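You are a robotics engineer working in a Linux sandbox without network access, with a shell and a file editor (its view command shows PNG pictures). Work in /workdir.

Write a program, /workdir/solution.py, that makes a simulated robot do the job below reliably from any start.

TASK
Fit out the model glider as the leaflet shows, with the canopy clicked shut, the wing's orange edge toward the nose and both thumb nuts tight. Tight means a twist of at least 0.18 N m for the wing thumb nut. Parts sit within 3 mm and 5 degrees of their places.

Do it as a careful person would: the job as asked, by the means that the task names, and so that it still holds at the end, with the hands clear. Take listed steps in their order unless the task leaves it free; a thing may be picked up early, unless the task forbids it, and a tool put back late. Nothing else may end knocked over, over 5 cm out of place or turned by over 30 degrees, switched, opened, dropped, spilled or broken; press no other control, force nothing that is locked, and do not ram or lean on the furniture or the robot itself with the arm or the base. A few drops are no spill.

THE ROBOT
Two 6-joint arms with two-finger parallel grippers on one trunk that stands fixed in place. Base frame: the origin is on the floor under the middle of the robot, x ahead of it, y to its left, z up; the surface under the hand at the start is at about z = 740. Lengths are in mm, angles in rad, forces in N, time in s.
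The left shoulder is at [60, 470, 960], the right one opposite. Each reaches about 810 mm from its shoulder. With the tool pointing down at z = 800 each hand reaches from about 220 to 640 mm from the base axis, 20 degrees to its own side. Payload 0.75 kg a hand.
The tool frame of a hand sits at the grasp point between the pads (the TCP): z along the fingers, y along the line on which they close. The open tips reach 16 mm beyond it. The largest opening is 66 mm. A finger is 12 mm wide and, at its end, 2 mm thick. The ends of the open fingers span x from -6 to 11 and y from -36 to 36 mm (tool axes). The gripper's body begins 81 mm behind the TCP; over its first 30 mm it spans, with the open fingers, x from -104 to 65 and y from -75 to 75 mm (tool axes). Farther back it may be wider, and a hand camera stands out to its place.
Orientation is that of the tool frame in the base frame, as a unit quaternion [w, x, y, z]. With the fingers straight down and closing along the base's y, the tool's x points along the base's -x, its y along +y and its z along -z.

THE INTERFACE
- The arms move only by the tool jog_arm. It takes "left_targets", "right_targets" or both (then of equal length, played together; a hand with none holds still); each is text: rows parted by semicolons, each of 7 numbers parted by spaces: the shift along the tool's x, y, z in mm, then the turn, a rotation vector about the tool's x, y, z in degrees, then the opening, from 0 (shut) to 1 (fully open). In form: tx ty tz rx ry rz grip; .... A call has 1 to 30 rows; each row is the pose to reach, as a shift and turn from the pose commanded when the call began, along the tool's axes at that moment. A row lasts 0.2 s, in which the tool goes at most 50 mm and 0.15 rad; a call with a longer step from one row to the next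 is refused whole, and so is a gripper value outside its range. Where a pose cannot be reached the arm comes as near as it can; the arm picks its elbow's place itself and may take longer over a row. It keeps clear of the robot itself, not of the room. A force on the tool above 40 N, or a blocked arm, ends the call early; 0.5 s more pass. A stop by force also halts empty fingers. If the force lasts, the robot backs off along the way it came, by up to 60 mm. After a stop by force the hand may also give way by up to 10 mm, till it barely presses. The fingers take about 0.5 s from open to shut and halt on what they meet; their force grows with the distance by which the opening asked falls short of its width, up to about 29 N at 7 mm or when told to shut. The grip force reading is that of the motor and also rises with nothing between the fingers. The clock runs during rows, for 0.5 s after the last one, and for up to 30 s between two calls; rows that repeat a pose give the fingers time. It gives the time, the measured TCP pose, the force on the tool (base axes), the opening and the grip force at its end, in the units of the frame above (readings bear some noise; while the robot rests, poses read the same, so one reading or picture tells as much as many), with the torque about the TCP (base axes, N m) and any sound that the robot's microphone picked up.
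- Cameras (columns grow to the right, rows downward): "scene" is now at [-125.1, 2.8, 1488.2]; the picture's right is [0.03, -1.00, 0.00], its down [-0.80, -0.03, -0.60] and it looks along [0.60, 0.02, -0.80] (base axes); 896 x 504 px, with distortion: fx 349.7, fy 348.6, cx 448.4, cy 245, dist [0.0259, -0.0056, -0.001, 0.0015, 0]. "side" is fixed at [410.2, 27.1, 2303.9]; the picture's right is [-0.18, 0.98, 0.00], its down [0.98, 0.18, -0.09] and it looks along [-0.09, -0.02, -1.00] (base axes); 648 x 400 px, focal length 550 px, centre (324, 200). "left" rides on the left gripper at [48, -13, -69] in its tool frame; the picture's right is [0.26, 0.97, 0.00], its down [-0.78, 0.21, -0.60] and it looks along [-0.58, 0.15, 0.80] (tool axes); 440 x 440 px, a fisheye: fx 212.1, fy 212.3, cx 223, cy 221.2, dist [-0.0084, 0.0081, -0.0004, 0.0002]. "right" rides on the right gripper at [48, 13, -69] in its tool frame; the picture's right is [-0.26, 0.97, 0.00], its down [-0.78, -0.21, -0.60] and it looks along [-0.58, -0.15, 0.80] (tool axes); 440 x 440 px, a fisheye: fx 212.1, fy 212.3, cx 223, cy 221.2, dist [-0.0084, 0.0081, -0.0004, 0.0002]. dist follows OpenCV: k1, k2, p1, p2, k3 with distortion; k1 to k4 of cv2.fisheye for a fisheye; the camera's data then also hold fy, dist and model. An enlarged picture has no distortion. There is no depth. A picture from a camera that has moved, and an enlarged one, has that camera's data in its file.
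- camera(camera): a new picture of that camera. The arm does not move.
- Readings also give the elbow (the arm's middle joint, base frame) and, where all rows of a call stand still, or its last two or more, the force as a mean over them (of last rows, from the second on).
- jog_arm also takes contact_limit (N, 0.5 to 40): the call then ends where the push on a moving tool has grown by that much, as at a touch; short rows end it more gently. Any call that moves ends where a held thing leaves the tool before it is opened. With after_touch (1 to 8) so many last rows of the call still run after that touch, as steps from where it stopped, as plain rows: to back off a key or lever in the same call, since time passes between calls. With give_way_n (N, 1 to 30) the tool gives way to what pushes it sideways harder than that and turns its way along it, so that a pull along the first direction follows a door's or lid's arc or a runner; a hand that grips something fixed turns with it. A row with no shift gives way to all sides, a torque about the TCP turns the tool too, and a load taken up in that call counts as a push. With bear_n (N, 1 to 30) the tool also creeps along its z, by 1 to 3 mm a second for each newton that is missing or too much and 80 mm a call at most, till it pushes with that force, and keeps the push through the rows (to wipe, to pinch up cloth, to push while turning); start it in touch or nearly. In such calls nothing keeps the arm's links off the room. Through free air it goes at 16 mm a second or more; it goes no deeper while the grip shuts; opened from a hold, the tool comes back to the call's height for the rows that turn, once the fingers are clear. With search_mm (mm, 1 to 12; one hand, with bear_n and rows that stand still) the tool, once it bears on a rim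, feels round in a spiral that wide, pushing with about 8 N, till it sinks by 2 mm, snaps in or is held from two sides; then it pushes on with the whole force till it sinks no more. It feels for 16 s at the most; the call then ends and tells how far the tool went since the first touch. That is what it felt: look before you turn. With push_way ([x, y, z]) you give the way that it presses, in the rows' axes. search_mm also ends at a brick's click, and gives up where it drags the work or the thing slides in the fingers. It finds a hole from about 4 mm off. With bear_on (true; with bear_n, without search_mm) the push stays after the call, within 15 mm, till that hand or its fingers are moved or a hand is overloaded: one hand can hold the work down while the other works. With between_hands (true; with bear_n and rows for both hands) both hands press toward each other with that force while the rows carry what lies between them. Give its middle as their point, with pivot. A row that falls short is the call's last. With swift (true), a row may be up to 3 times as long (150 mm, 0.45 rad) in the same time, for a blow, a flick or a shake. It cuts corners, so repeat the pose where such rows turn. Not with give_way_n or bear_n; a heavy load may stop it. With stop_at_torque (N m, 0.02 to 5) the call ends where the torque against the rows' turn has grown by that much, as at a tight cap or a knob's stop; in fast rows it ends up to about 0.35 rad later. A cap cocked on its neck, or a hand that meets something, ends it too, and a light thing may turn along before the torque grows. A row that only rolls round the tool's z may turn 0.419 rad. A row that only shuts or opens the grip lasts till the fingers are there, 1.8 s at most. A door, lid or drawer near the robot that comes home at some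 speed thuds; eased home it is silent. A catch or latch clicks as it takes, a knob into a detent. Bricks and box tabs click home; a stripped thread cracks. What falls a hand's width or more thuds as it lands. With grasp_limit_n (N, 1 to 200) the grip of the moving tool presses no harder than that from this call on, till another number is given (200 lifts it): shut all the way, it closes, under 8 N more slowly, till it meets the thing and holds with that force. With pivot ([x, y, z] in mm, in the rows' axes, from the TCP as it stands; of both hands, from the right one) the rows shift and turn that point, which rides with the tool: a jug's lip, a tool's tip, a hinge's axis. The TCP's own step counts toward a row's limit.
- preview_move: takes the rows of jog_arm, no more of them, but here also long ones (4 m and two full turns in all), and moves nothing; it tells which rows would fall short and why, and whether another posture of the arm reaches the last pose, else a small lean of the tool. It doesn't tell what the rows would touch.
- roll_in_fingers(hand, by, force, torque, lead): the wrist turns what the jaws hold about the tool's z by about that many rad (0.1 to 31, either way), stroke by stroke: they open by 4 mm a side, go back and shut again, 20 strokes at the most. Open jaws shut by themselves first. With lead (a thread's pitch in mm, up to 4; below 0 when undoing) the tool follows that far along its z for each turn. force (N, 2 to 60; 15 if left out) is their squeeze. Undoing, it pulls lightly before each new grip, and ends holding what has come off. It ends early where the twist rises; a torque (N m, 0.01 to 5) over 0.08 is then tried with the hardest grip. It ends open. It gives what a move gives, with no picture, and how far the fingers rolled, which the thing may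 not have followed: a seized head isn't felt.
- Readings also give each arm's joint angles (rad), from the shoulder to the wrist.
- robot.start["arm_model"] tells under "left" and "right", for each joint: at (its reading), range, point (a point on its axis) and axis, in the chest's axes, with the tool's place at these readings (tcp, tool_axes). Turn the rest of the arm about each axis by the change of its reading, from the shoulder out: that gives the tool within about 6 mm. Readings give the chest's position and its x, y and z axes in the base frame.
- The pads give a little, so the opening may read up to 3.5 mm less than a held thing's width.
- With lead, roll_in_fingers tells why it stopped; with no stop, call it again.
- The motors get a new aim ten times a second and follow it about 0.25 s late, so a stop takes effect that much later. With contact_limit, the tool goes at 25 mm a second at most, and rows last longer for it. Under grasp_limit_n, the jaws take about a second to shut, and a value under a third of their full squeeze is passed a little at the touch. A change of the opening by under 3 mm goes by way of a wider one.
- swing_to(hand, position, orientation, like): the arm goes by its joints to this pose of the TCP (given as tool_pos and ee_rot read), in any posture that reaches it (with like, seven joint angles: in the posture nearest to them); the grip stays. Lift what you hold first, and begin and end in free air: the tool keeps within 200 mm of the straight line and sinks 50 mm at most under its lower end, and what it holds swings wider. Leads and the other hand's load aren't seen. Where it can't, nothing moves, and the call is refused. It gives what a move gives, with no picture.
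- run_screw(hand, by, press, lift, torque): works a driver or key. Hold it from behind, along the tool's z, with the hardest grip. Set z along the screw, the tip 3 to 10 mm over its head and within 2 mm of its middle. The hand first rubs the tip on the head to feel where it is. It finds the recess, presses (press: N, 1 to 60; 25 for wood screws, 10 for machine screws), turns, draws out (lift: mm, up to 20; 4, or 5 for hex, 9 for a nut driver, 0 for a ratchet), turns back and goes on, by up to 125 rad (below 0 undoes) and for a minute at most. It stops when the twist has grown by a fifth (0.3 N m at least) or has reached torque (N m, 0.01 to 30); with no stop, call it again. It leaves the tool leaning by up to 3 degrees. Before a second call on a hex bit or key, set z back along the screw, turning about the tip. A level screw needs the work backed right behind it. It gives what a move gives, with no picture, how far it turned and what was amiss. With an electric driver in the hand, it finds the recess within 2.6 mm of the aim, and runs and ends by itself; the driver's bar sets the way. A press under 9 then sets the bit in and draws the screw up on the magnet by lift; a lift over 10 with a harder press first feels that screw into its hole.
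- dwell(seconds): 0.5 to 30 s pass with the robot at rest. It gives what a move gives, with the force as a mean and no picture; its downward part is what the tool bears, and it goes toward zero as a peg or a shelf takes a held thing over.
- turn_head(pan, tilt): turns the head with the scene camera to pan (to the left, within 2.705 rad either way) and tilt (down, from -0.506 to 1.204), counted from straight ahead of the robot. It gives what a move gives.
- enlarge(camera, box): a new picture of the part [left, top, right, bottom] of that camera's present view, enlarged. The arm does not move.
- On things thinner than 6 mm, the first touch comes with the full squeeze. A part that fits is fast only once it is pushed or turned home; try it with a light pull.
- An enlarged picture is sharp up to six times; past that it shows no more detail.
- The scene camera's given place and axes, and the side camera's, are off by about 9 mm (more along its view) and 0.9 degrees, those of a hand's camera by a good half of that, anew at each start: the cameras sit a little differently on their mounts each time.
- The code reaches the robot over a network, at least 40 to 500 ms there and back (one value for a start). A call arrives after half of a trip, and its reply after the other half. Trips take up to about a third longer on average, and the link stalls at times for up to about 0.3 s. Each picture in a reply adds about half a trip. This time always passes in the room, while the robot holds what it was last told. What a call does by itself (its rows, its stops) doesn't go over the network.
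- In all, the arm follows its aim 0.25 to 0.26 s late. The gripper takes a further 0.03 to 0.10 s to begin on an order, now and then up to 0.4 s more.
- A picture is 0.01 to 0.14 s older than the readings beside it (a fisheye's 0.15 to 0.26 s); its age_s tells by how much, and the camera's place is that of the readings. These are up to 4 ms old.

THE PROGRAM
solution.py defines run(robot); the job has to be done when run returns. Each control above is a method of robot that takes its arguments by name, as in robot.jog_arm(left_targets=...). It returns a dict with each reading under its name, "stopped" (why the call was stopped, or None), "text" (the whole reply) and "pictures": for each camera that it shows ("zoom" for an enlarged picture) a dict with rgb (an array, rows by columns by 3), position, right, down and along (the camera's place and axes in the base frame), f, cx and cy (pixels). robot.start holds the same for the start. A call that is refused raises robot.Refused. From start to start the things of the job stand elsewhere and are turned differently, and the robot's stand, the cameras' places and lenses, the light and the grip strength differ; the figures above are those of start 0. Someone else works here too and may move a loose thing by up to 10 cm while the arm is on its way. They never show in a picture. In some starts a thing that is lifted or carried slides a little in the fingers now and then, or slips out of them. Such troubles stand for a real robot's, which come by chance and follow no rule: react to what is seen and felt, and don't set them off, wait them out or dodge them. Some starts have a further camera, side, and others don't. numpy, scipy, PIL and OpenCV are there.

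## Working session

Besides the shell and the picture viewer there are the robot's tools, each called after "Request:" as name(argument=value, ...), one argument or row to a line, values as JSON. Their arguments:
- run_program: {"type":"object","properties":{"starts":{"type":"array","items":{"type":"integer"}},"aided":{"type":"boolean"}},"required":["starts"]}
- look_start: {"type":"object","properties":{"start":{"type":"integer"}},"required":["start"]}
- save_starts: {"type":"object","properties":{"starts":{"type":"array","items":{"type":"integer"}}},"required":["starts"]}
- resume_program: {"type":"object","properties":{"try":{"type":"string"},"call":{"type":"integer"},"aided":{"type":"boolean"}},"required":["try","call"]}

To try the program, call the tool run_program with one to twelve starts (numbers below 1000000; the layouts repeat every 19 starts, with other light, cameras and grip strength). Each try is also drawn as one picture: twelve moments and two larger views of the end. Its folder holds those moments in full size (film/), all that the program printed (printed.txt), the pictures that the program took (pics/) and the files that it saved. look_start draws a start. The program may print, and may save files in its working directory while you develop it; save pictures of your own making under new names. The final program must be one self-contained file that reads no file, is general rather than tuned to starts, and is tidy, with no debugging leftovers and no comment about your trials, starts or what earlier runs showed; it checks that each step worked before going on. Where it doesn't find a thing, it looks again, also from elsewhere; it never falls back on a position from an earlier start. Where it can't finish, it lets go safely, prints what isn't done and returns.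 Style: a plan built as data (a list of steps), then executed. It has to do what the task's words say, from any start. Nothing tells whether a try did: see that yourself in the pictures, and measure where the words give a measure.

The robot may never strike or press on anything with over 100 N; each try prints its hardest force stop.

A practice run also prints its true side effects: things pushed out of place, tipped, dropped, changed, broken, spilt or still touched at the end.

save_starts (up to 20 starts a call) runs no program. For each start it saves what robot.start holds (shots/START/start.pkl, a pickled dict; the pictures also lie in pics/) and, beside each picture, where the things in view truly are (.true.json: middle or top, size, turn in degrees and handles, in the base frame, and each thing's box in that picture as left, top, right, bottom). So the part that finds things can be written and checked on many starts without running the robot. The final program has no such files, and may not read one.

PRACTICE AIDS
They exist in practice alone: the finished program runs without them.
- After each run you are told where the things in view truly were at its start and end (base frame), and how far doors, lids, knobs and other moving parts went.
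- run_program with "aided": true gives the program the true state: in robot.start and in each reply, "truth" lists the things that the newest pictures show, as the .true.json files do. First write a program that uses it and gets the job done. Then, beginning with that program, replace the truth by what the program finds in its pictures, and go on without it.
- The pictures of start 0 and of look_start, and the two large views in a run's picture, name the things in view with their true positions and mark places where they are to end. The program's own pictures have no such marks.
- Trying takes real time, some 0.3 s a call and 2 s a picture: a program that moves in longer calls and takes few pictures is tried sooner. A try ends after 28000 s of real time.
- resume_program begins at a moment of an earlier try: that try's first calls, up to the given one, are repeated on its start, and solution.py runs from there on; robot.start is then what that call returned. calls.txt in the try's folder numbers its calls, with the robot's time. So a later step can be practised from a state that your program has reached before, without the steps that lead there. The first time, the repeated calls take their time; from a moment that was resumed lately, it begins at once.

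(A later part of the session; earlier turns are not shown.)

```bash
cd /workdir; cat src/h_routes.py src/i_finding.py
```

```text
# ---------------------------------------------------------------- choosing grasps and paths

PARK = np.array([0.0, -0.25, 1.85, 0.0, 1.5, 0.0])
HOVER = 40.0
ATTITUDES = np.array([turn(Z, yaw) @ turn(Y, np.pi + lean) for yaw in np.arange(0, 360, 15) * DEG for lean in np.arange(-45, 46, 7.5) * DEG])

SIGHT_LINE = np.linspace((22, 0, -62), (44, 0, -124), 6)

Route = namedtuple("Route", "cost hand grasp pick staging")


def strain(hand, poses):
    """What it costs to work at each hand pose; infinite where the hand can't get there from above."""
    joints = hand.calibration.joints(poses)
    room = np.minimum(joint_room(joints), joint_room(hand.calibration.joints(raised(poses, HOVER))) + 0.06)
    tilt = np.arccos(np.clip(-poses[:, 2, 2], -1, 1))
    camera_height = poses[:, 2, :3] @ unit(hand.calibration.mount[:3, 3])
    cost = ((tilt / (50 * DEG)) ** 2 + 1.5 * np.clip((1.1 - joints[:, 2]) / 0.6, 0, None) ** 2
            + np.clip(1 - room / 0.25, 0, None) ** 2 + 2 * np.clip(0.7 - camera_height, 0, None) + 8 * poses[:, 2, 1] ** 2)
    return np.where(room > 0.02, cost, np.inf)


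def working_cost(hand, poses, gaps, relief, lean=27 * DEG):
    """As strain, but also counting how near the hand comes to other things."""
    cost = np.full(len(poses), np.inf)
    open_ones = np.flatnonzero((poses[:, 2, 2] < -0.3) & (np.abs(poses[:, 2, 1]) < np.sin(lean)))
    cost[open_ones] = strain(hand, poses[open_ones])
    open_ones = np.flatnonzero(np.isfinite(cost))
    for batch in np.array_split(open_ones, len(open_ones) // 2000 + 1):
        room = relief.clearance(poses[batch], gaps)
        hidden = relief.above(poses[batch], SIGHT_LINE, 2) < 0
        cost[batch] += np.where(room > 0.5, np.clip(1 - room / 6, 0, None) + hidden, np.inf)
    return cost


def grasp_costs(hand, kind, poses, relief, spare, lean=27 * DEG):
    """Costs of holding a part at each pose, by grasp and symmetry, and the hand's poses for them."""
    hands = poses[:, None, None] @ (kind.symmetries @ np.array([g.hand for g in kind.grasps])[:, None])
    widths = np.array([g.width for g in kind.grasps])
    cost = np.zeros(hands.shape[:3])
    for width in np.unique(widths):
        some = hands[:, widths == width]
        gaps = width, min(width + spare, FULL_GAP)
        cost[:, widths == width] = working_cost(hand, some.reshape(-1, 4, 4), gaps, relief, lean).reshape(some.shape[:3])
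    return cost + np.array([g.cost for g in kind.grasps])[:, None] / 2, hands


def free_spots(kind, relief):
    """Spots that are spread over the board and have room for a part."""
    spots = np.mgrid[-110:111:20, -400:401:20].reshape(2, -1).T.astype(float)
    ring = lathe([(0, r) for r in np.linspace(0, kind.radius + 22, 6)], sides=24)
    spots = spots[relief.above(np.array([shift(x, y, 0) for x, y in spots]), ring, 1) > -0.5]
    spots = spots[(np.abs(spots) < BOARD_HALF - min(kind.radius, 20) - 5).all(1)]
    chosen = list(spots[np.argsort(np.linalg.norm(spots - (-110, 0), axis=1))[:1]])
    while 0 < len(chosen) < 12:
        apart = np.linalg.norm(spots[:, None] - chosen, axis=2).min(1)
        chosen.append(spots[(apart / (200 + np.linalg.norm(spots - (-110, 0), axis=1))).argmax()])
    return chosen


def staging_poses(kind, relief):
    """Poses in which a part can be set down on the board, and the cost of each."""
    options = [(kind.resting(up, yaw, x, y, 0.0), cost) for x, y in free_spots(kind, relief) for up, cost in kind.rests
               for yaw in ([0] if kind.round and abs(up[2]) == 1 else np.arange(0, 360, 22.5) * DEG)]
    return np.array([T for T, _ in options]).reshape(-1, 4, 4), np.array([cost for _, cost in options])


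def poses_as_held(hand, relief):
    """Poses in which the held part is just over the board, however it lies in the fingers."""
    kind = hand.holding.kind
    return np.array([kind.resting(-hand.hold[2, :3], yaw, x, y, floor) for x, y in free_spots(kind, relief)
                     for yaw in np.arange(0, 360, 90) * DEG for floor in (0, 6)]).reshape(-1, 4, 4)


def plan_route(world, part, goals):
    """The first move of the cheapest way to one of the goals, setting the part down on the way if need be."""
    relief, kind, hands = world.relief(part), part.kind, list(world.hands.values())
    picks, poses = zip(*(grasp_costs(hand, kind, part.T[None], relief, 10) for hand in hands))
    picks = np.array(picks)[:, 0]
    direct = np.array([grasp_costs(hand, kind, goals, relief, 6)[0].min((0, 2)) for hand in hands])
    onward, stages = direct, None
    if (picks.min(2) + direct).min() > 5:
        stages, extra = staging_poses(kind, relief)
        there = np.array([grasp_costs(hand, kind, stages, relief, 14, 5 * DEG)[0].min(2) for hand in hands])
        for _ in range(3):
            via = there + (3 + extra + (there + onward[:, None]).min((0, 2)))[:, None]
            onward = np.minimum(direct, via.min(1, initial=np.inf))
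    total = picks + onward[..., None]
    h, g, s = np.unravel_index(total.argmin(), total.shape)
    if not np.isfinite(total[h, g, s]):
        return None
    staging = None if direct[h, g] <= onward[h, g] else stages[via[h, :, g].argmin()]
    return Route(total[h, g, s], hands[h], kind.grasps[g], poses[h][0, g, s], staging)


def plan_place(hand, goals, costs, relief):
    """Of the poses that look like one of the goals, the best for the part as it is held, or None."""
    options = (goals[:, None] @ hand.holding.kind.symmetries).reshape(-1, 4, 4)
    cost = working_cost(hand, options @ inverse(hand.hold), (hand.gap, min(hand.gap + 5, FULL_GAP)), relief)
    cost += np.repeat(np.broadcast_to(costs, len(goals)), len(hand.holding.kind.symmetries))
    if not np.isfinite(cost).any():
        return None
    return options[(cost - 0.1 * np.einsum("nij,ij->n", options[:, :3, :3], hand.held_pose()[:3, :3])).argmin()]


def widest_opening(relief, T, width):
    """How far fingers at a pose may open round a thing without touching others."""
    openings = np.minimum(width + np.array([22, 16, 10]), FULL_GAP)
    return next((gap for gap in openings if relief.clearance(T[None], gap)[0] > 1), openings[-1])


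def bulk(hand, poses):
    """For each pose, points on the outside of the hand and its forearm."""
    points = np.vstack([BODY_SKIN[::2], SHANK_SKIN[::4], SHANK_SKIN[::4] * (1, -1, 1)])
    elbows = apply(hand.calibration.base(), forward(hand.side, hand.calibration.joints(poses))[1])
    forearms = np.linspace(poses[:, :3, 3] - (WRIST_TO_TCP + TIP[2, 3]) * poses[:, :3, 2], elbows, 10, axis=1)
    return np.hstack([points @ np.swapaxes(poses[:, :3, :3], 1, 2) + poses[:, None, :3, 3]]
                     + [forearms + 30 * side * axis for axis in (X, Y, Z) for side in (-1, 1)])


def crowding(hand, poses, other, others_poses):
    """What it costs a hand to be at each pose while the other one goes through its own poses."""
    apart = KDTree(bulk(other, others_poses).reshape(-1, 3)).query(bulk(hand, poses), distance_upper_bound=100)[0].min(1)
    return np.where(apart > 25, 3 * np.clip(1 - apart / 100, 0, None), np.inf)


def travel(world, hand, target, relief=None, **options):
    """Takes a hand up, across clear of everything, and down to the target."""
    relief, start, calibration = relief or world.relief(), hand.pose(), hand.calibration
    gaps = hand.gap, options.get("opening", hand.gap)
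    for rise in range(0, 250, 20):
        height = max(start[2, 3], target[2, 3]) + rise
        ends = [raised(T, height - T[2, 3]) for T in (start, target)]
        first, last = (np.clip(calibration.joints(T), JOINT_LOW - 0.1, JOINT_HIGH + 0.05) for T in ends)
        across = np.linspace(first, last, 4 + int(np.abs(last - first).max() / 0.05))
        poses = calibration.hand(across)
        room = relief.clearance(poses, gaps).min()
        if hand.holding:
            room = min(room, relief.above(poses @ hand.hold, hand.holding.kind.skin, 2).min())
        if room > 18:
            break
    legs = [hand.line(start, poses[0]), across, hand.line(poses[-1], target)]
    moving = [leg for leg, before in zip(legs, (hand.joints, first, last)) if np.abs(leg[-1] - before).max() > 0.004]
    if hand.follow(*(moving or legs[-1:]), step=32 if hand.holding else 45, **options):
        raise Trouble(f"the {hand.side} hand was stopped on its way")


def park(world, hand):
    if np.abs(hand.joints - PARK).max() > 0.15:
        travel(world, hand, hand.calibration.hand(PARK))


def make_way_for(world, hand):
    for other in world.hands.values():
        if other is not hand:
            park(world, other)
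# ---------------------------------------------------------------- finding the parts

SPOTS = np.array([(x, y, 0.0) for x in (-80, 90) for y in (-410, -260, -90, 90, 260, 410)])
LEVEL = spread((5, 5, 0.4), (0.3, 0.3, 8))
LOOSE = spread(4, 10)
SURE = 0.4
METALS = "gold", "steel"
FREE_TABLE = np.array([(-215, -528), (228, 620)])


def aim_camera(world, point, distance=160.0, hand=None, unlike=()):
    """Brings a hand's camera over a point, from elsewhere than the given places. Returns the hand."""
    poses = shift(point) @ ATTITUDES @ shift(-35, 0, -distance)
    relief, options = world.relief(), []
    for candidate in [hand] if hand else [h for h in world.hands.values() if not h.holding]:
        eyes = (poses @ candidate.calibration.mount)[:, :3, 3]
        cost = working_cost(candidate, poses, FULL_GAP, relief) + 0.3 * np.abs(candidate.calibration.joints(poses) - candidate.joints).max(1)
        for place in unlike:
            cost += 3 * np.clip(1 - np.linalg.norm(eyes - place, axis=1) / (0.7 * distance + 40), 0, None)
        options.append((cost.min() + np.linalg.norm(point - apply(world.base, SHOULDER[candidate.side])) / 150, candidate, poses[cost.argmin()]))
    cost, hand, target = min(options, key=lambda o: o[0])
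    if not np.isfinite(cost):
        raise Trouble("no hand can get a view of that place")
    make_way_for(world, hand)
    travel(world, hand, target, opening=FULL_GAP, rest=1)
    return hand


class Standouts:
    """A map of how a view differs from the level surfaces that should be in it."""
    CELL = 3.0

    def __init__(self, world, view):
        foot = view.at_height(view.centre, 0.0)[0] * 0.4 + view.T[:3, 3] * 0.6
        grid = np.mgrid[-330:331:self.CELL, -330:331:self.CELL].transpose(1, 2, 0) + foot[:2]
        points = np.c_[grid.reshape(-1, 2), np.full(grid.size // 2, 6.0)]
        self.eye, self.size = view.T[:3, 3], grid.shape[:2]
        self.rays = unit(points - self.eye)
        signal = view.read(view.signal, view.project(points).reshape(grid.shape))
        expected = [Body(part.shape, part.holder) for part in world.parts if part.holder is not None]
        hits = cast(self.eye, self.rays, world.scenery(view) + expected)
        self.points = self.eye + self.rays * hits.depth[:, None]
        beside_fingers = cv2.dilate(np.float32(self.points[:, 2] > 110).reshape(self.size), np.ones((7, 7))).ravel() > 0
        level = view.faces(points, 6) & (hits.normal[:, 2] > 0.5) & ~beside_fingers & (apply(inverse(world.base), self.points)[:, 0] > 176)
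        self.bare, self.floor = np.zeros(self.size, np.float32), np.zeros_like(signal)
        for material, trust in (("table", 1), ("wood", 1), ("mat", 1), ("grey", 0.7), ("white", 0.4)):
            surface = cv2.erode(np.float32(level & (hits.colour == COLOURS[material]).all(1)).reshape(self.size), np.ones((3, 3)))
            weight = surface
            for _ in range(4):
                mean = cv2.GaussianBlur(signal * weight[..., None], (0, 0), 12) / (cv2.GaussianBlur(weight, (0, 0), 12)[..., None] + 1e-6)
                weight = surface / (1 + ((signal - mean) ** 2).sum(2) / 15 ** 2) ** 2
            self.bare += trust * surface
            self.floor += mean * surface[..., None]
        self.change = signal - self.floor
        self.free = level & ((self.points[:, :2] > FREE_TABLE[0]) & (self.points[:, :2] < FREE_TABLE[1])).all(1)

    def explain(self, part):
        covered = cast(self.eye, self.rays, [part]).body.reshape(self.size) == 0
        self.bare *= 1 - cv2.dilate(np.float32(covered), np.ones((7, 7)))

    def merit(self, kind):
        """How much each point of the surfaces stands out in the way that a kind of part would."""
        weights = np.array([0.5, 1, 1], np.float32)
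        change = self.change * weights
        if kind.paint in METALS:
            # Metal may have any brightness. Unlike a shadow it has sharp edges.
            near = np.float32(self.bare > 0)[..., None]
            smooth = cv2.GaussianBlur(change * near, (0, 0), 1.5) / (cv2.GaussianBlur(near, (0, 0), 1.5)[..., None] + 1e-6)
            merit = 3 * np.linalg.norm(change - smooth, axis=2)
        else:
            along = (change * unit((CHANNELS @ COLOURS[kind.paint] - self.floor) * weights)).sum(2)
            merit = np.clip(3 * along - 2 * np.linalg.norm(change, axis=2), 0, None)
        merit = np.float32(np.minimum(merit, 70) * self.bare)
        # What runs on for longer than the part is something else.
        length = int((2 * kind.radius + 45) / self.CELL)
        merit -= np.maximum(*[cv2.morphologyEx(merit, cv2.MORPH_OPEN, np.ones(line)) for line in ((1, length), (length, 1))])
        return cv2.GaussianBlur(merit, (0, 0), 0.6 * kind.girth / self.CELL).ravel() * self.free

    def places(self, kind, count, least):
        merit, places = self.merit(kind), []
        while len(places) < count and merit.max() > least:
            places.append(self.points[merit.argmax()])
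            merit[np.linalg.norm(self.points - places[-1], axis=1) < 1.5 * kind.girth + 8] = 0
        return places


def has_paint(world, part, view):
    """Whether the picture has the part's colour where the part is believed to be."""
    eye, bodies = view.T[:3, 3], world.scenery(view, part)
    points = apply(part.T, part.kind.centre + np.concatenate([s * (part.kind.skin - part.kind.centre) for s in (0.3, 0.55, 0.8)]))
    points = points[view.faces(points)]
    hits = cast(eye, unit(points - eye), bodies)
    materials = np.array([solid.material for solid in part.shape.solids])
    own = (hits.body == len(bodies) - 1) & (materials[hits.solid % len(materials)] == part.kind.paint)
    if own.sum() < 3:
        return False
    light, *tint = view.read(view.signal, view.project(points[own])).mean(0)
    if part.kind.paint in ("black", "white", "steel"):
        return np.hypot(*tint) < 0.3 * light + 18 and dict(black=light < 130, white=light > 110, steel=light > 35)[part.kind.paint]
    return np.hypot(*tint) > 14 and angle_between(np.array(tint), (CHANNELS @ COLOURS[part.kind.paint])[1:]) < 40 * DEG


def floors(world, points, below, *but):
    """The height of whatever lies under each point and is lower than a limit."""
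    tops = np.array([solid.top(body.T, *points.T[:2]) for body in world.standing(*but) for solid in body.shape.solids])
    return np.where(tops < below, tops, -1e3).max(0, initial=-BOARD_THICKNESS)


def hovering(world, part):
    """How far the part is believed to be above what it should rest on."""
    points, middle = apply(part.T, part.shape.corners), part.middle()
    return (points[:, 2] - floors(world, 0.8 * points + 0.2 * middle, middle[2] + 6, part)).min()


def refine(world, part, view, reach):
    """Fits a loose part to a picture, lying flat if that does about as well as leaning. Returns how likely the fit is."""
    def likelihood(information, reaches):
        return world.fit_part(part, view, information, reaches) - 0.03 * np.clip(abs(hovering(world, part)) - 1.5, 0, 6)

    scale = view.scale(part.middle())[0]
    results = [(likelihood(LOOSE, (max(reach * scale, 12), max(1.2 * scale, 6), 3)) - 0.08, part.T)]
    middle = part.middle()
    ups = np.array([S[:3, :3] @ up for S in part.kind.symmetries for up, _ in part.kind.rests]) @ part.T[:3, :3].T
    if ups[:, 2].max() > np.cos(20 * DEG):
        part.T = shift(middle) @ pose(swing_onto(ups[ups[:, 2].argmax()], Z)) @ shift(-middle) @ part.T
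        sight = middle - view.T[:3, 3]
        part.T = shift(-hovering(world, part) * sight / min(sight[2], -30)) @ part.T
        results.append((likelihood(LEVEL, (max(2 * scale, 10), 6, 3)), part.T))
    likely, part.T = max(results, key=lambda r: r[0])
    middle = part.middle()[None]
    taken = any(body.shape.depth_inside(apply(inverse(body.T), middle), 4) > 0 for body in world.standing(part, world.board))
    return likely * has_paint(world, part, view) * (not taken)


def sort_out(world, part, view):
    """Refines a part's pose, also trying the turns that are easily mixed up. Returns how likely the best is."""
    believed, results = part.T, []
    for number, mix_up in enumerate([np.eye(4)] + part.kind.mix_ups):
        part.T = believed @ mix_up
        likely = refine(world, part, view, 5)
        results.append((likely - 0.02 * bool(number) - part.kind.oddness(part.T), likely, part.T))
    _, likely, part.T = max(results, key=lambda r: r[0])
    return likely


def guess_poses(world, part, view, place, stances, count):
    """Unlike poses in which the part's outline best matches a place in a view, with one of some directions up."""
    kind, pixel, guesses, chosen = part.kind, view.project(place), [], []
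    gradients = Gradients(view, kind.grain * view.scale(place)[0])
    around = floors(world, lathe([(0, 1), (0, 14)], place, sides=6), place[2] + 15, part)
    for floor in np.unique(around.round())[-2:]:
        for up in stances:
            for yaw in kind.yaws(up, (15 if kind.radius < 40 else 7.5) * DEG):
                height = apply(kind.resting(up, yaw, 0, 0, floor), kind.centre)[2]
                part.T = kind.resting(up, yaw, *view.at_height(pixel, height)[0, :2], floor)
                score, offset = gradients.slide(Edges(view, part, [world.table, world.board, *view.masks, part], 60))
                guesses.append((score, kind.resting(up, yaw, *view.at_height(pixel + offset, height)[0, :2], floor)))
    for _, guess in sorted(guesses, key=lambda g: -g[0]):
        if len(chosen) < count and all(kind.differ(guess, T) for T in chosen):
            chosen.append(guess)
    return chosen


def recognise(world, part, view, place):
    """Tries a part in all the ways it can lie or lean at a place in a view. Returns how likely the best is."""
    results = []
    for stances in ([up for up, _ in part.kind.rests], part.kind.leans):
        for part.T in guess_poses(world, part, view, place, stances, 4):
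            results.append((refine(world, part, view, 3 * part.kind.grain), part.T))
        likely, part.T = max(results, key=lambda r: r[0])
        if not 0.12 < likely < 0.68:
            break
    return sort_out(world, part, view) if likely > SURE - 0.15 else likely


def check_holders(world, view):
    """Looks for parts in those of the kit's holders that a view shows."""
    for part in world.parts:
        if part.holder is not None and view.faces(apply(part.holder, part.kind.centre), 30)[0]:
            part.T, part.holder = part.holder, None
            if world.fit_part(part, view, LEVEL, (10, 5, 3)) * has_paint(world, part, view) < SURE:
                part.lose(part.middle())


def search_view(world, hand, view, wanted, keen=False):
    """Looks for lost parts in the hand's present view; if keen, at faint hints too."""
    check_holders(world, view)
    wanted = [part for part in wanted if part.T is None and part.holder is None]
    standouts, closeups, tried = Standouts(world, view) if wanted else None, [], set()

    def closeup(place, kind):
        for close in closeups:
            if close.faces(lathe([(10, kind.radius + 8)], place, sides=8)).all():
                return close
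        closeups.append(world.zoom(hand, view, place, kind.radius + 30))
        return closeups[-1]

    for part in sorted(wanted, key=lambda p: (p.kind.paint in METALS, -p.kind.radius)):
        for place in standouts.places(part.kind, 3, 10 if keen else 17 if part.kind.paint in METALS else 22):
            if (part.name, *place) not in tried:
                tried.add((part.name, *place))
                if recognise(world, part, view if part.name == "wing" else closeup(place, part.kind), place) > SURE:
                    standouts.explain(part)
                    break
                part.T = None


def find_kit(world):
    """Finds the board, then each camera's place on its hand and each hand's place over the board."""
    robot = world.robot
    picture = robot.start["pictures"]["scene"]
    glances = [(0, 0.95), (0.25, 1.1), (-0.25, 0.8), (0, 1.2)]
    while not world.find_board(picture):
        if not glances:
            raise Trouble("the kit's board isn't in sight")
        pan, tilt = glances.pop(0)
        robot.turn_head(pan=pan, tilt=tilt)
        picture = robot.camera(camera="scene")["pictures"]["scene"]
    for hand, side in zip(world.hands.values(), (1, -1)):
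        shots = []
        for spot in ((0, side * 130, 0), (-40, side * 330, 0)):
            aim_camera(world, np.array(spot, float), 190, hand)
            shots.append((world.snap(hand), hand.joints))
        if not world.find_fingers(hand, [view for view, _ in shots]):
            raise Trouble(f"the {hand.side} hand's camera doesn't show its fingers")
        for view, joints in shots:
            hand.calibration.moved(np.abs(joints - hand.joints))
            hand.joints = joints
            check_holders(world, world.look(hand, view))
    left, right = (hand.calibration.base() for hand in world.hands.values())
    world.base = nudge(left, twist_between(left, right) / 2)


def find_glider(world):
    """Looks at the glider from above, and searches its surroundings if it has been moved."""
    view = world.look(aim_camera(world, apply(world.fuselage.T, (0, 0, 50))))
    if world.seen is not None and world.seen > 0.38:
        return
    glider, results = world.glider(), []
    before = [body.T for body in glider]
    for x, y in itertools.product(range(-105, 106, 35), repeat=2):
        for body, T in zip(glider, before):
            body.T = shift(x, y, 0) @ T
        fit([(view, glider[:1], world.scenery(view))], [unknown(glider, spread((20, 20, 0.03), (0.03, 0.03, 10)))], (35, 15, 6, 3), 6)
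        results.append((world.glider_support(view) or 0, [body.T for body in glider]))
    support, poses = max(results, key=lambda r: r[0])
    for body, T in zip(glider, poses if support > 0.35 else before):
        body.T = T
    world.disturb(3, 2)
    if support <= 0.35:
        raise Trouble("can't find the glider")


def look_round(world, wanted, keen):
    """Looks over the table till the wanted parts are found, at each spot from elsewhere than the last times."""
    unvisited, here = list(range(len(SPOTS))), None
    while unvisited:
        lost = [part for part in wanted if part.T is None]
        if not lost:
            return
        here = lost[0].last_seen if here is None else here
        unvisited.sort(key=lambda k: min(np.linalg.norm(SPOTS[k] - p.last_seen) for p in lost) + 0.5 * np.linalg.norm(SPOTS[k] - here))
        number = unvisited.pop(0)
        here = SPOTS[number]
        hand = aim_camera(world, here, unlike=world.viewpoints[number][-2:])
        view = world.look(hand)
        world.viewpoints[number].append(view.T[:3, 3])
        search_view(world, hand, view, [part for part in world.parts if part.T is None], keen)


def survey(world):
    """A first look at where everything lies. Parts that it misses are searched for when they are due."""
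    look_round(world, world.parts, keen=False)


def find_parts(world, wanted):
    """Makes sure that the wanted parts' places are known, going round a second time from elsewhere."""
    for keen in (False, True):
        look_round(world, wanted, keen)
    if any(part.T is None for part in wanted):
        raise Trouble("can't find the " + " or the ".join(part.name for part in wanted if part.T is None))


def confirm(world, hand, part):
    """Measures a loose part from close by, and looks around for it if it isn't there any more."""
    view, middle = world.look(hand), part.middle()
    close = view if part.name == "wing" else world.zoom(hand, view, middle, part.kind.radius + 18)
    likely = world.fit_part(part, close, LEVEL, (20, 8, 3)) if part.in_holder() else sort_out(world, part, close)
    if likely < SURE + 0.1:
        likely, part.T = max((likely, part.T), (recognise(world, part, close, middle), part.T), key=lambda r: r[0])
    if likely < SURE:
        part.lose(middle)
        search_view(world, hand, view, [part])
    return likely >= SURE
```

```bash
cd /workdir; cat src/j_skills.py
```

```text
# ---------------------------------------------------------------- picking up and setting down

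def check_hold(hand):
    """Notes it if the part has left the fingers."""
    if hand.holding and hand.gap < max(2.0, 0.5 * hand.held_gap):
        part, hand.holding = hand.holding, None
        part.lose(hand.pose()[:3, 3])
        raise Trouble(f"the {part.name} slipped out of the fingers")


def way_up(T):
    """The steepest direction in which fingers at a pose can leave a thing without brushing it."""
    return unit(Z - T[2, 1] * T[:3, 1])


def pick_up(world, part, route):
    """Takes a part into the hand. Tells whether it did; if not, the part is to be planned for anew."""
    hand, planned, width = route.hand, part.T, route.grasp.width
    make_way_for(world, hand)
    travel(world, hand, shift(HOVER * way_up(route.pick)) @ route.pick, opening=FULL_GAP, rest=1)
    if not confirm(world, hand, part) or part.kind.differ(part.T, planned, 12, 7):
        return False
    part.T = part.kind.nearest(part.T, planned)
    target = part.T @ inverse(planned) @ route.pick
    opening, up = widest_opening(world.relief(part), target, width), way_up(target)
    above = min(np.ptp(apply(part.T, part.shape.corners)[:, 2]) + 4, 28)
    if hand.go(shift(above * up) @ target, step=12, opening=opening, rest=1):
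        raise Trouble(f"something is in the way above the {part.name}")
    hand.settle(shift(above * up) @ target, up, 1.8, 2)
    if hand.go(shift(1.5 * up) @ target, step=7, rest=1):
        raise Trouble(f"something is in the way beside the {part.name}")
    world.look(hand)
    hand.settle(target, unit(target[:3, 1]), 1.0, 3)
    hand.grip(0)
    if not width - 5 < hand.gap < width + 3:
        hand.grip(opening)
        hand.go(shift(HOVER * up) @ hand.pose(), step=12)
        return False
    T, on_peg = hand.pose(), part.name == "nose" and apply(part.T, part.shape.corners)[:, 2].min() > 12
    hand.holding, hand.held_gap, part.seat = part, hand.gap, None
    # The fingers push the part to the middle between them.
    hand.hold = inverse(T) @ part.T
    hand.hold[1, 3] -= (inverse(T) @ target)[1, 3]
    if on_peg:
        hand.go(shift(30 * part.T[:3, 2]) @ T, step=5, free=False)
    hand.go(raised(hand.pose(), 30), step=10)
    check_hold(hand)
    return True


def let_go(world, hand):
    """Opens the fingers and draws them away."""
    opening = widest_opening(world.relief(), hand.pose(), hand.gap + 2)
    part, hand.holding = hand.holding, None
    part.T = hand.pose() @ hand.hold
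    hand.grip(opening)
    hand.go(shift(45 * way_up(hand.pose())) @ hand.pose(), step=10)
    hand.grip(FULL_GAP)


def set_down(world, hand, wish=None):
    """Puts the held part down on the board, as wished if that can be done."""
    part, relief = hand.holding, world.relief()
    world.look(hand)
    goal = None if wish is None else plan_place(hand, wish[None], 0, relief)
    if goal is None:
        goal = plan_place(hand, *staging_poses(part.kind, relief), relief)
    if goal is None:
        goal = plan_place(hand, poses_as_held(hand, relief), 0, relief)
    if goal is None:
        raise Trouble(f"there is no way to put the {part.name} down")
    travel(world, hand, raised(goal, 25) @ inverse(hand.hold), rest=1)
    check_hold(hand)
    world.look(hand)
    hand.go(raised(goal, 4) @ inverse(hand.hold), step=7, rest=1)
    hand.settle(raised(goal, 2) @ inverse(hand.hold), X, 1.2, 2)
    hand.creep(raised(goal, -1) @ inverse(hand.hold), X, free=False)
    hand.relax()
    let_go(world, hand)
    part.T = goal


def fetch(world, seat):
    """Gets a part into a hand in such a way that it can go to its seat. Returns the hand."""
    for _ in range(12):
        goals = world.seat_pose(seat, seat.rest)[None]
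        hand, staging = next((h for h in world.hands.values() if h.holding), None), None
        if not hand:
            loose = [part for part in world.parts if part.name == seat.name and not part.seat]
            find_parts(world, loose)
            routes = [(route, part) for part in loose for route in [plan_route(world, part, goals)] if route]
            if not routes:
                raise Trouble(f"no hand can bring the {seat.name} to its place")
            route, part = min(routes, key=lambda r: r[0].cost)
            if not pick_up(world, part, route):
                continue
            hand, staging = route.hand, route.staging
        if staging is None and hand.holding.name == seat.name and plan_place(hand, goals, 0, world.relief()) is not None:
            return hand
        set_down(world, hand, staging)
    raise Trouble(f"can't get hold of the {seat.name}")


# ---------------------------------------------------------------- pressing with the fingertips

def press_on(world, points, hands, force, busy=None):
    """Presses shut fingertips on the best of some points of the glider. Returns the hand.

    Busy is the other hand with the poses that it needs.
    """
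    relief, poses = world.relief(), np.vstack([shift(point) @ ATTITUDES for point in points])
    costs = np.array([working_cost(hand, raised(poses, 9), 0, relief) + 0.1 * np.abs(hand.calibration.joints(poses) - hand.joints).max(1)
                      for hand in hands])
    if busy:
        some = np.isfinite(costs[0])
        costs[0, some] += np.maximum(*[crowding(hands[0], raised(poses[some], height), *busy) for height in (0, 45)]) if some.any() else 0
    if not np.isfinite(costs.min()):
        raise Trouble("no hand can reach the place to press on")
    number, attitude = np.unravel_index(costs.argmin(), costs.shape)
    hand, target = hands[number], inverse(world.fuselage.T) @ poses[attitude]
    if not busy:
        make_way_for(world, hand)
    travel(world, hand, raised(world.fuselage.T @ target, 25), relief, opening=0, rest=1)
    world.look(hand)
    hand.go(raised(world.fuselage.T @ target, 4), step=7, rest=1)
    hand.settle(raised(world.fuselage.T @ target, 3), within=2.0, tries=2)
    hand.creep(raised(world.fuselage.T @ target, -3), free=False)
    for _ in range(7):
        if hand.resistance(-Z) > force or hand.push(-Z, 4):
            break
    world.disturb()
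    return hand


def lift_off(hand):
    hand.relax()
    hand.go(raised(hand.pose(), 40), step=10)
    hand.grip(FULL_GAP)


# ---------------------------------------------------------------- fitting

class Mating:
    """A held part on its way into a seat. Its progress is told by how far out of the seat it is."""

    def __init__(self, world, hand, seat):
        self.world, self.hand, self.seat, self.part = world, hand, seat, hand.holding
        goal = world.seat_pose(seat, seat.rest)
        self.alike = inverse(goal) @ plan_place(hand, goal[None], 0, world.relief())

    def way(self):
        return self.world.seat_pose(self.seat)[:3, 2]

    def target(self, out):
        return self.world.seat_pose(self.seat, out) @ self.alike @ inverse(self.hand.hold)

    def offset(self):
        """Where the part is, in the axes of its seat."""
        return (inverse(self.world.seat_pose(self.seat)) @ self.hand.held_pose() @ inverse(self.alike))[:3, 3]

    def out(self):
        return self.offset()[2]

    def inside(self):
        return -5 < self.out() < self.seat.depth - 2.5 and np.linalg.norm(self.offset()[:2]) < 2.5

    def look(self):
        check_hold(self.hand)
        self.world.look(self.hand)

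    def check_prospects(self):
        """Makes sure that the glider is in sight and that the part, as it is held now, can go in."""
        if self.world.seen is not None and self.world.seen < 0.22:
            raise Trouble("the glider isn't where it was")
        target = self.target(max(self.seat.rest, self.seat.depth - 5))
        if (joint_room(self.hand.calibration.joints(target)) < -0.06 or self.hand.hold_support < 0.25
                or self.world.relief().clearance(target[None], self.hand.gap)[0] < -1.5):
            raise Trouble(f"the {self.part.name} has slid in the fingers")

    def approach(self):
        travel(self.world, self.hand, raised(self.target(self.seat.depth + 9), 12), rest=1)
        self.look()
        self.check_prospects()

    def line_up(self):
        """Brings the part up to the mouth of its seat, by sight."""
        hand = self.hand
        for _ in range(4):
            hand.go(self.target(self.seat.depth + 6), step=7, rest=1)
            hand.settle(self.target(self.seat.depth + 4), self.way(), 1.5, 1)
            self.look()
            self.check_prospects()
            if np.linalg.norm(hand.miss(self.target(self.seat.depth + 4), self.way())[0]) < 4.5:
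                break
        hand.settle(self.target(self.seat.depth + 2), self.way(), 0.9, 4)

    def try_mouth(self):
        self.hand.creep(self.target(self.seat.depth - 5), self.way(), free=False)
        if self.out() > self.seat.depth - 3 and np.linalg.norm(self.offset()[:2]) < 2:
            self.hand.push(-self.way(), 4)
        self.world.disturb(0.7, 0.4)

    def feel_for_mouth(self):
        self.hand.seek(-self.way())
        self.world.disturb()

    def back_off(self):
        self.hand.go(shift(max(self.seat.depth + 8 - self.out(), 2) * self.way()) @ self.hand.pose(), step=5, rest=1)

    def enter(self):
        """Brings the part through the mouth of its seat: by sight, and by feel if that fails."""
        for _ in range(5):
            self.line_up()
            self.try_mouth()
            self.look()
            if not self.inside():
                self.feel_for_mouth()
                self.look()
            if self.inside():
                return
            self.back_off()
        raise Trouble(f"the {self.part.name} won't go into its place")

    def push_home(self):
        """Pushes the part on till it is seen to be home, or till it goes no further."""
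        hand, seat, way = self.hand, self.seat, self.way()
        for _ in range(3):
            start = self.out()
            for _ in range(4):
                if self.out() < seat.rest + 1 or hand.resistance(-way) > 18:
                    break
                hand.push(-way, min(self.out() - seat.rest, 10))
            if seat.overrun:
                hand.push(-way, seat.overrun)
            self.world.disturb()
            self.look()
            if self.out() < seat.rest + 1.3 or self.out() > start - 0.7:
                break
        hand.relax()

    def release(self):
        let_go(self.world, self.hand)
        self.part.T, self.part.seat = self.world.seat_pose(self.seat) @ self.alike, self.seat
        self.world.disturb()


def insert(world, hand, seat):
    """Puts the held part into its seat, with the other hand holding the glider down if the seat asks for that."""
    mating, helper = Mating(world, hand, seat), None
    mating.approach()
    try:
        if seat.props:
            needed = np.array([mating.target(0), hand.pose(), raised(mating.target(0), 50)])
            helper = press_on(world, apply(world.fuselage.T, seat.props), [world.other(hand)], 17, (hand, needed))
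        mating.enter()
        mating.push_home()
        mating.release()
    except Trouble:
        if hand.holding:
            mating.back_off()
        raise
    finally:
        if helper:
            lift_off(helper)


def measure_seating(world, hand, part):
    """Looks at a fitted part. Returns how well it is seen, and how far it is out of its seat, beside it and turned."""
    view = world.look(hand)
    home, seat = part.T, part.seat
    close = world.zoom(hand, view, part.middle(), min(part.kind.radius + 18, 90))
    axes, results = world.seat_pose(seat), []
    for out in np.linspace(0, seat.depth, 4):
        part.T = shift(out * axes[:3, 2]) @ home
        support = world.fit_part(part, close, spread((0.5, 0.5, 3), (1.5, 1.5, 1), axes), (16, 6, 3))
        results.append((support, part.T))
    support, measured = max(results, key=lambda r: r[0])
    off, turned = twist_between(home @ shift(part.kind.centre), measured @ shift(part.kind.centre)).reshape(2, 3) @ axes[:3, :3]
    part.T = home
    return Seating(support, off[2], np.linalg.norm(off[:2]), np.linalg.norm(turned[:2] if part.kind.round else turned) / DEG, measured)


Seating = namedtuple("Seating", "support out beside turned T")


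def canopy_is_shut(world):
    return [sound for sound in world.sounds if sound in ("snap", "pop")][-1:] == ["snap"]


def secure(world, hand, part):
    """Checks that a fitted part is home, from a second side if in doubt, and presses it home if it isn't."""
    seat, presses, viewpoints = part.seat, 0, []
    while True:
        seen, slack = measure_seating(world, hand, part), 2.4 if presses or viewpoints else 1.5
        in_line = seen.support > 0.3 and seen.beside < 2.5 and seen.turned < 8
        home = seen.out < seat.rest + slack if part.name == "nut" else seen.out < slack and seen.turned < 4.5
        if in_line and home and (part.name != "canopy" or canopy_is_shut(world)):
            return
        if in_line and seat.spot and presses < 2:
            spot = apply(world.seat_pose(seat, max(seen.out, 0)), seat.spot)
            hand = press_on(world, [spot], list(world.hands.values()), 20 if part.name == "canopy" else 8)
            lift_off(hand)
            presses += 1
        elif not viewpoints:
            viewpoints.append(hand.calibration.camera(hand.joints)[:3, 3])
            hand = aim_camera(world, part.middle(), 70, unlike=viewpoints)
        else:
            break
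    part.T, part.seat = seen.T, None
    if seen.support <= 0.3:
        part.lose(part.middle())
    raise Trouble(f"the {part.name} isn't in its place")


def occupant(world, seat):
    """The part in a seat, if there is one. A part that was lost close by may have dropped into it."""
    for part in world.parts:
        if part.seat is seat:
            return part
    home = world.seat_pose(seat)
    for part in world.parts:
        if part.name == seat.name and part.T is None and np.linalg.norm(part.last_seen[:2] - home[:2, 3]) < 60:
            hand = aim_camera(world, apply(home, part.kind.centre), 70)
            part.T, part.seat = world.seat_pose(seat), seat
            if measure_seating(world, hand, part).support > SURE:
                return part
            part.lose(part.last_seen)
    return None


def fit_to_seat(world, seat):
    part = occupant(world, seat)
    if part:
        hand = aim_camera(world, part.middle(), 70)
    else:
        hand = fetch(world, seat)
        part = hand.holding
        insert(world, hand, seat)
    secure(world, hand, part)


# ---------------------------------------------------------------- bringing a wingtip within reach

SWING = 18 * DEG
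# Open fingers astride the near wing, and the point that the stand turns about when they push the wing round.
ASTRIDE = np.array([shift(-125, -1, DECK - 2) @ turn(Z, yaw) @ turn(Y, np.pi + lean) for yaw in (0, np.pi) for lean in np.arange(-30, 31, 7.5) * DEG])
PIVOT = shift(26, 20, 0)


def swung(world, angle):
    """The fuselage's pose once it is turned on its stand."""
    return world.fuselage.T @ PIVOT @ turn(Z, angle) @ inverse(PIVOT)


def swing_glider(world, angle):
    relief, hands = world.relief(), list(world.hands.values())
    costs = np.array([working_cost(hand, world.fuselage.T @ ASTRIDE, FULL_GAP, relief) + strain(hand, swung(world, angle) @ ASTRIDE) for hand in hands])
    if not np.isfinite(costs.min()):
        raise Trouble("no hand can turn the glider")
    number, attitude = np.unravel_index(costs.argmin(), costs.shape)
    hand, astride = hands[number], ASTRIDE[attitude]
    make_way_for(world, hand)
    travel(world, hand, raised(world.fuselage.T @ astride, 30), relief, opening=FULL_GAP, rest=1)
    world.look(hand)
    hand.go(world.fuselage.T @ astride, step=7)
    # The hand goes further than the wing by the room between the fingers and by what the arm gives.
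    hand.go(*[swung(world, share * (angle + np.sign(angle) * 4.5 * DEG)) @ astride for share in (0.33, 0.67, 1)], step=4, free=False, rest=1)
    motion = swung(world, angle) @ inverse(world.fuselage.T)
    for body in world.glider():
        body.T = motion @ body.T
    world.disturb(6, 4)
    world.look(hand)
    hand.go(world.fuselage.T @ astride, raised(world.fuselage.T @ astride, 50), step=7)
    find_glider(world)


def bring_within_reach(world, seat):
    """Turns the glider a little toward one hand if a seat is too far from both."""
    def route_cost(angle):
        routes = [plan_route(world, part, (swung(world, angle) @ seat.T)[None]) for part in loose]
        return min((route.cost for route in routes if route), default=np.inf)

    relief, heading = world.relief(), rotvec(world.fuselage.T)[2]
    if min(grasp_costs(hand, KINDS[seat.name], world.seat_pose(seat)[None], relief, 6)[0].min() for hand in world.hands.values()) < 3:
        return
    loose = [part for part in world.parts if part.name == seat.name and not part.seat]
    find_parts(world, loose)
    angle = min((SWING - heading, -SWING - heading), key=route_cost)
    if abs(angle) > 6 * DEG:
        swing_glider(world, angle)
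```

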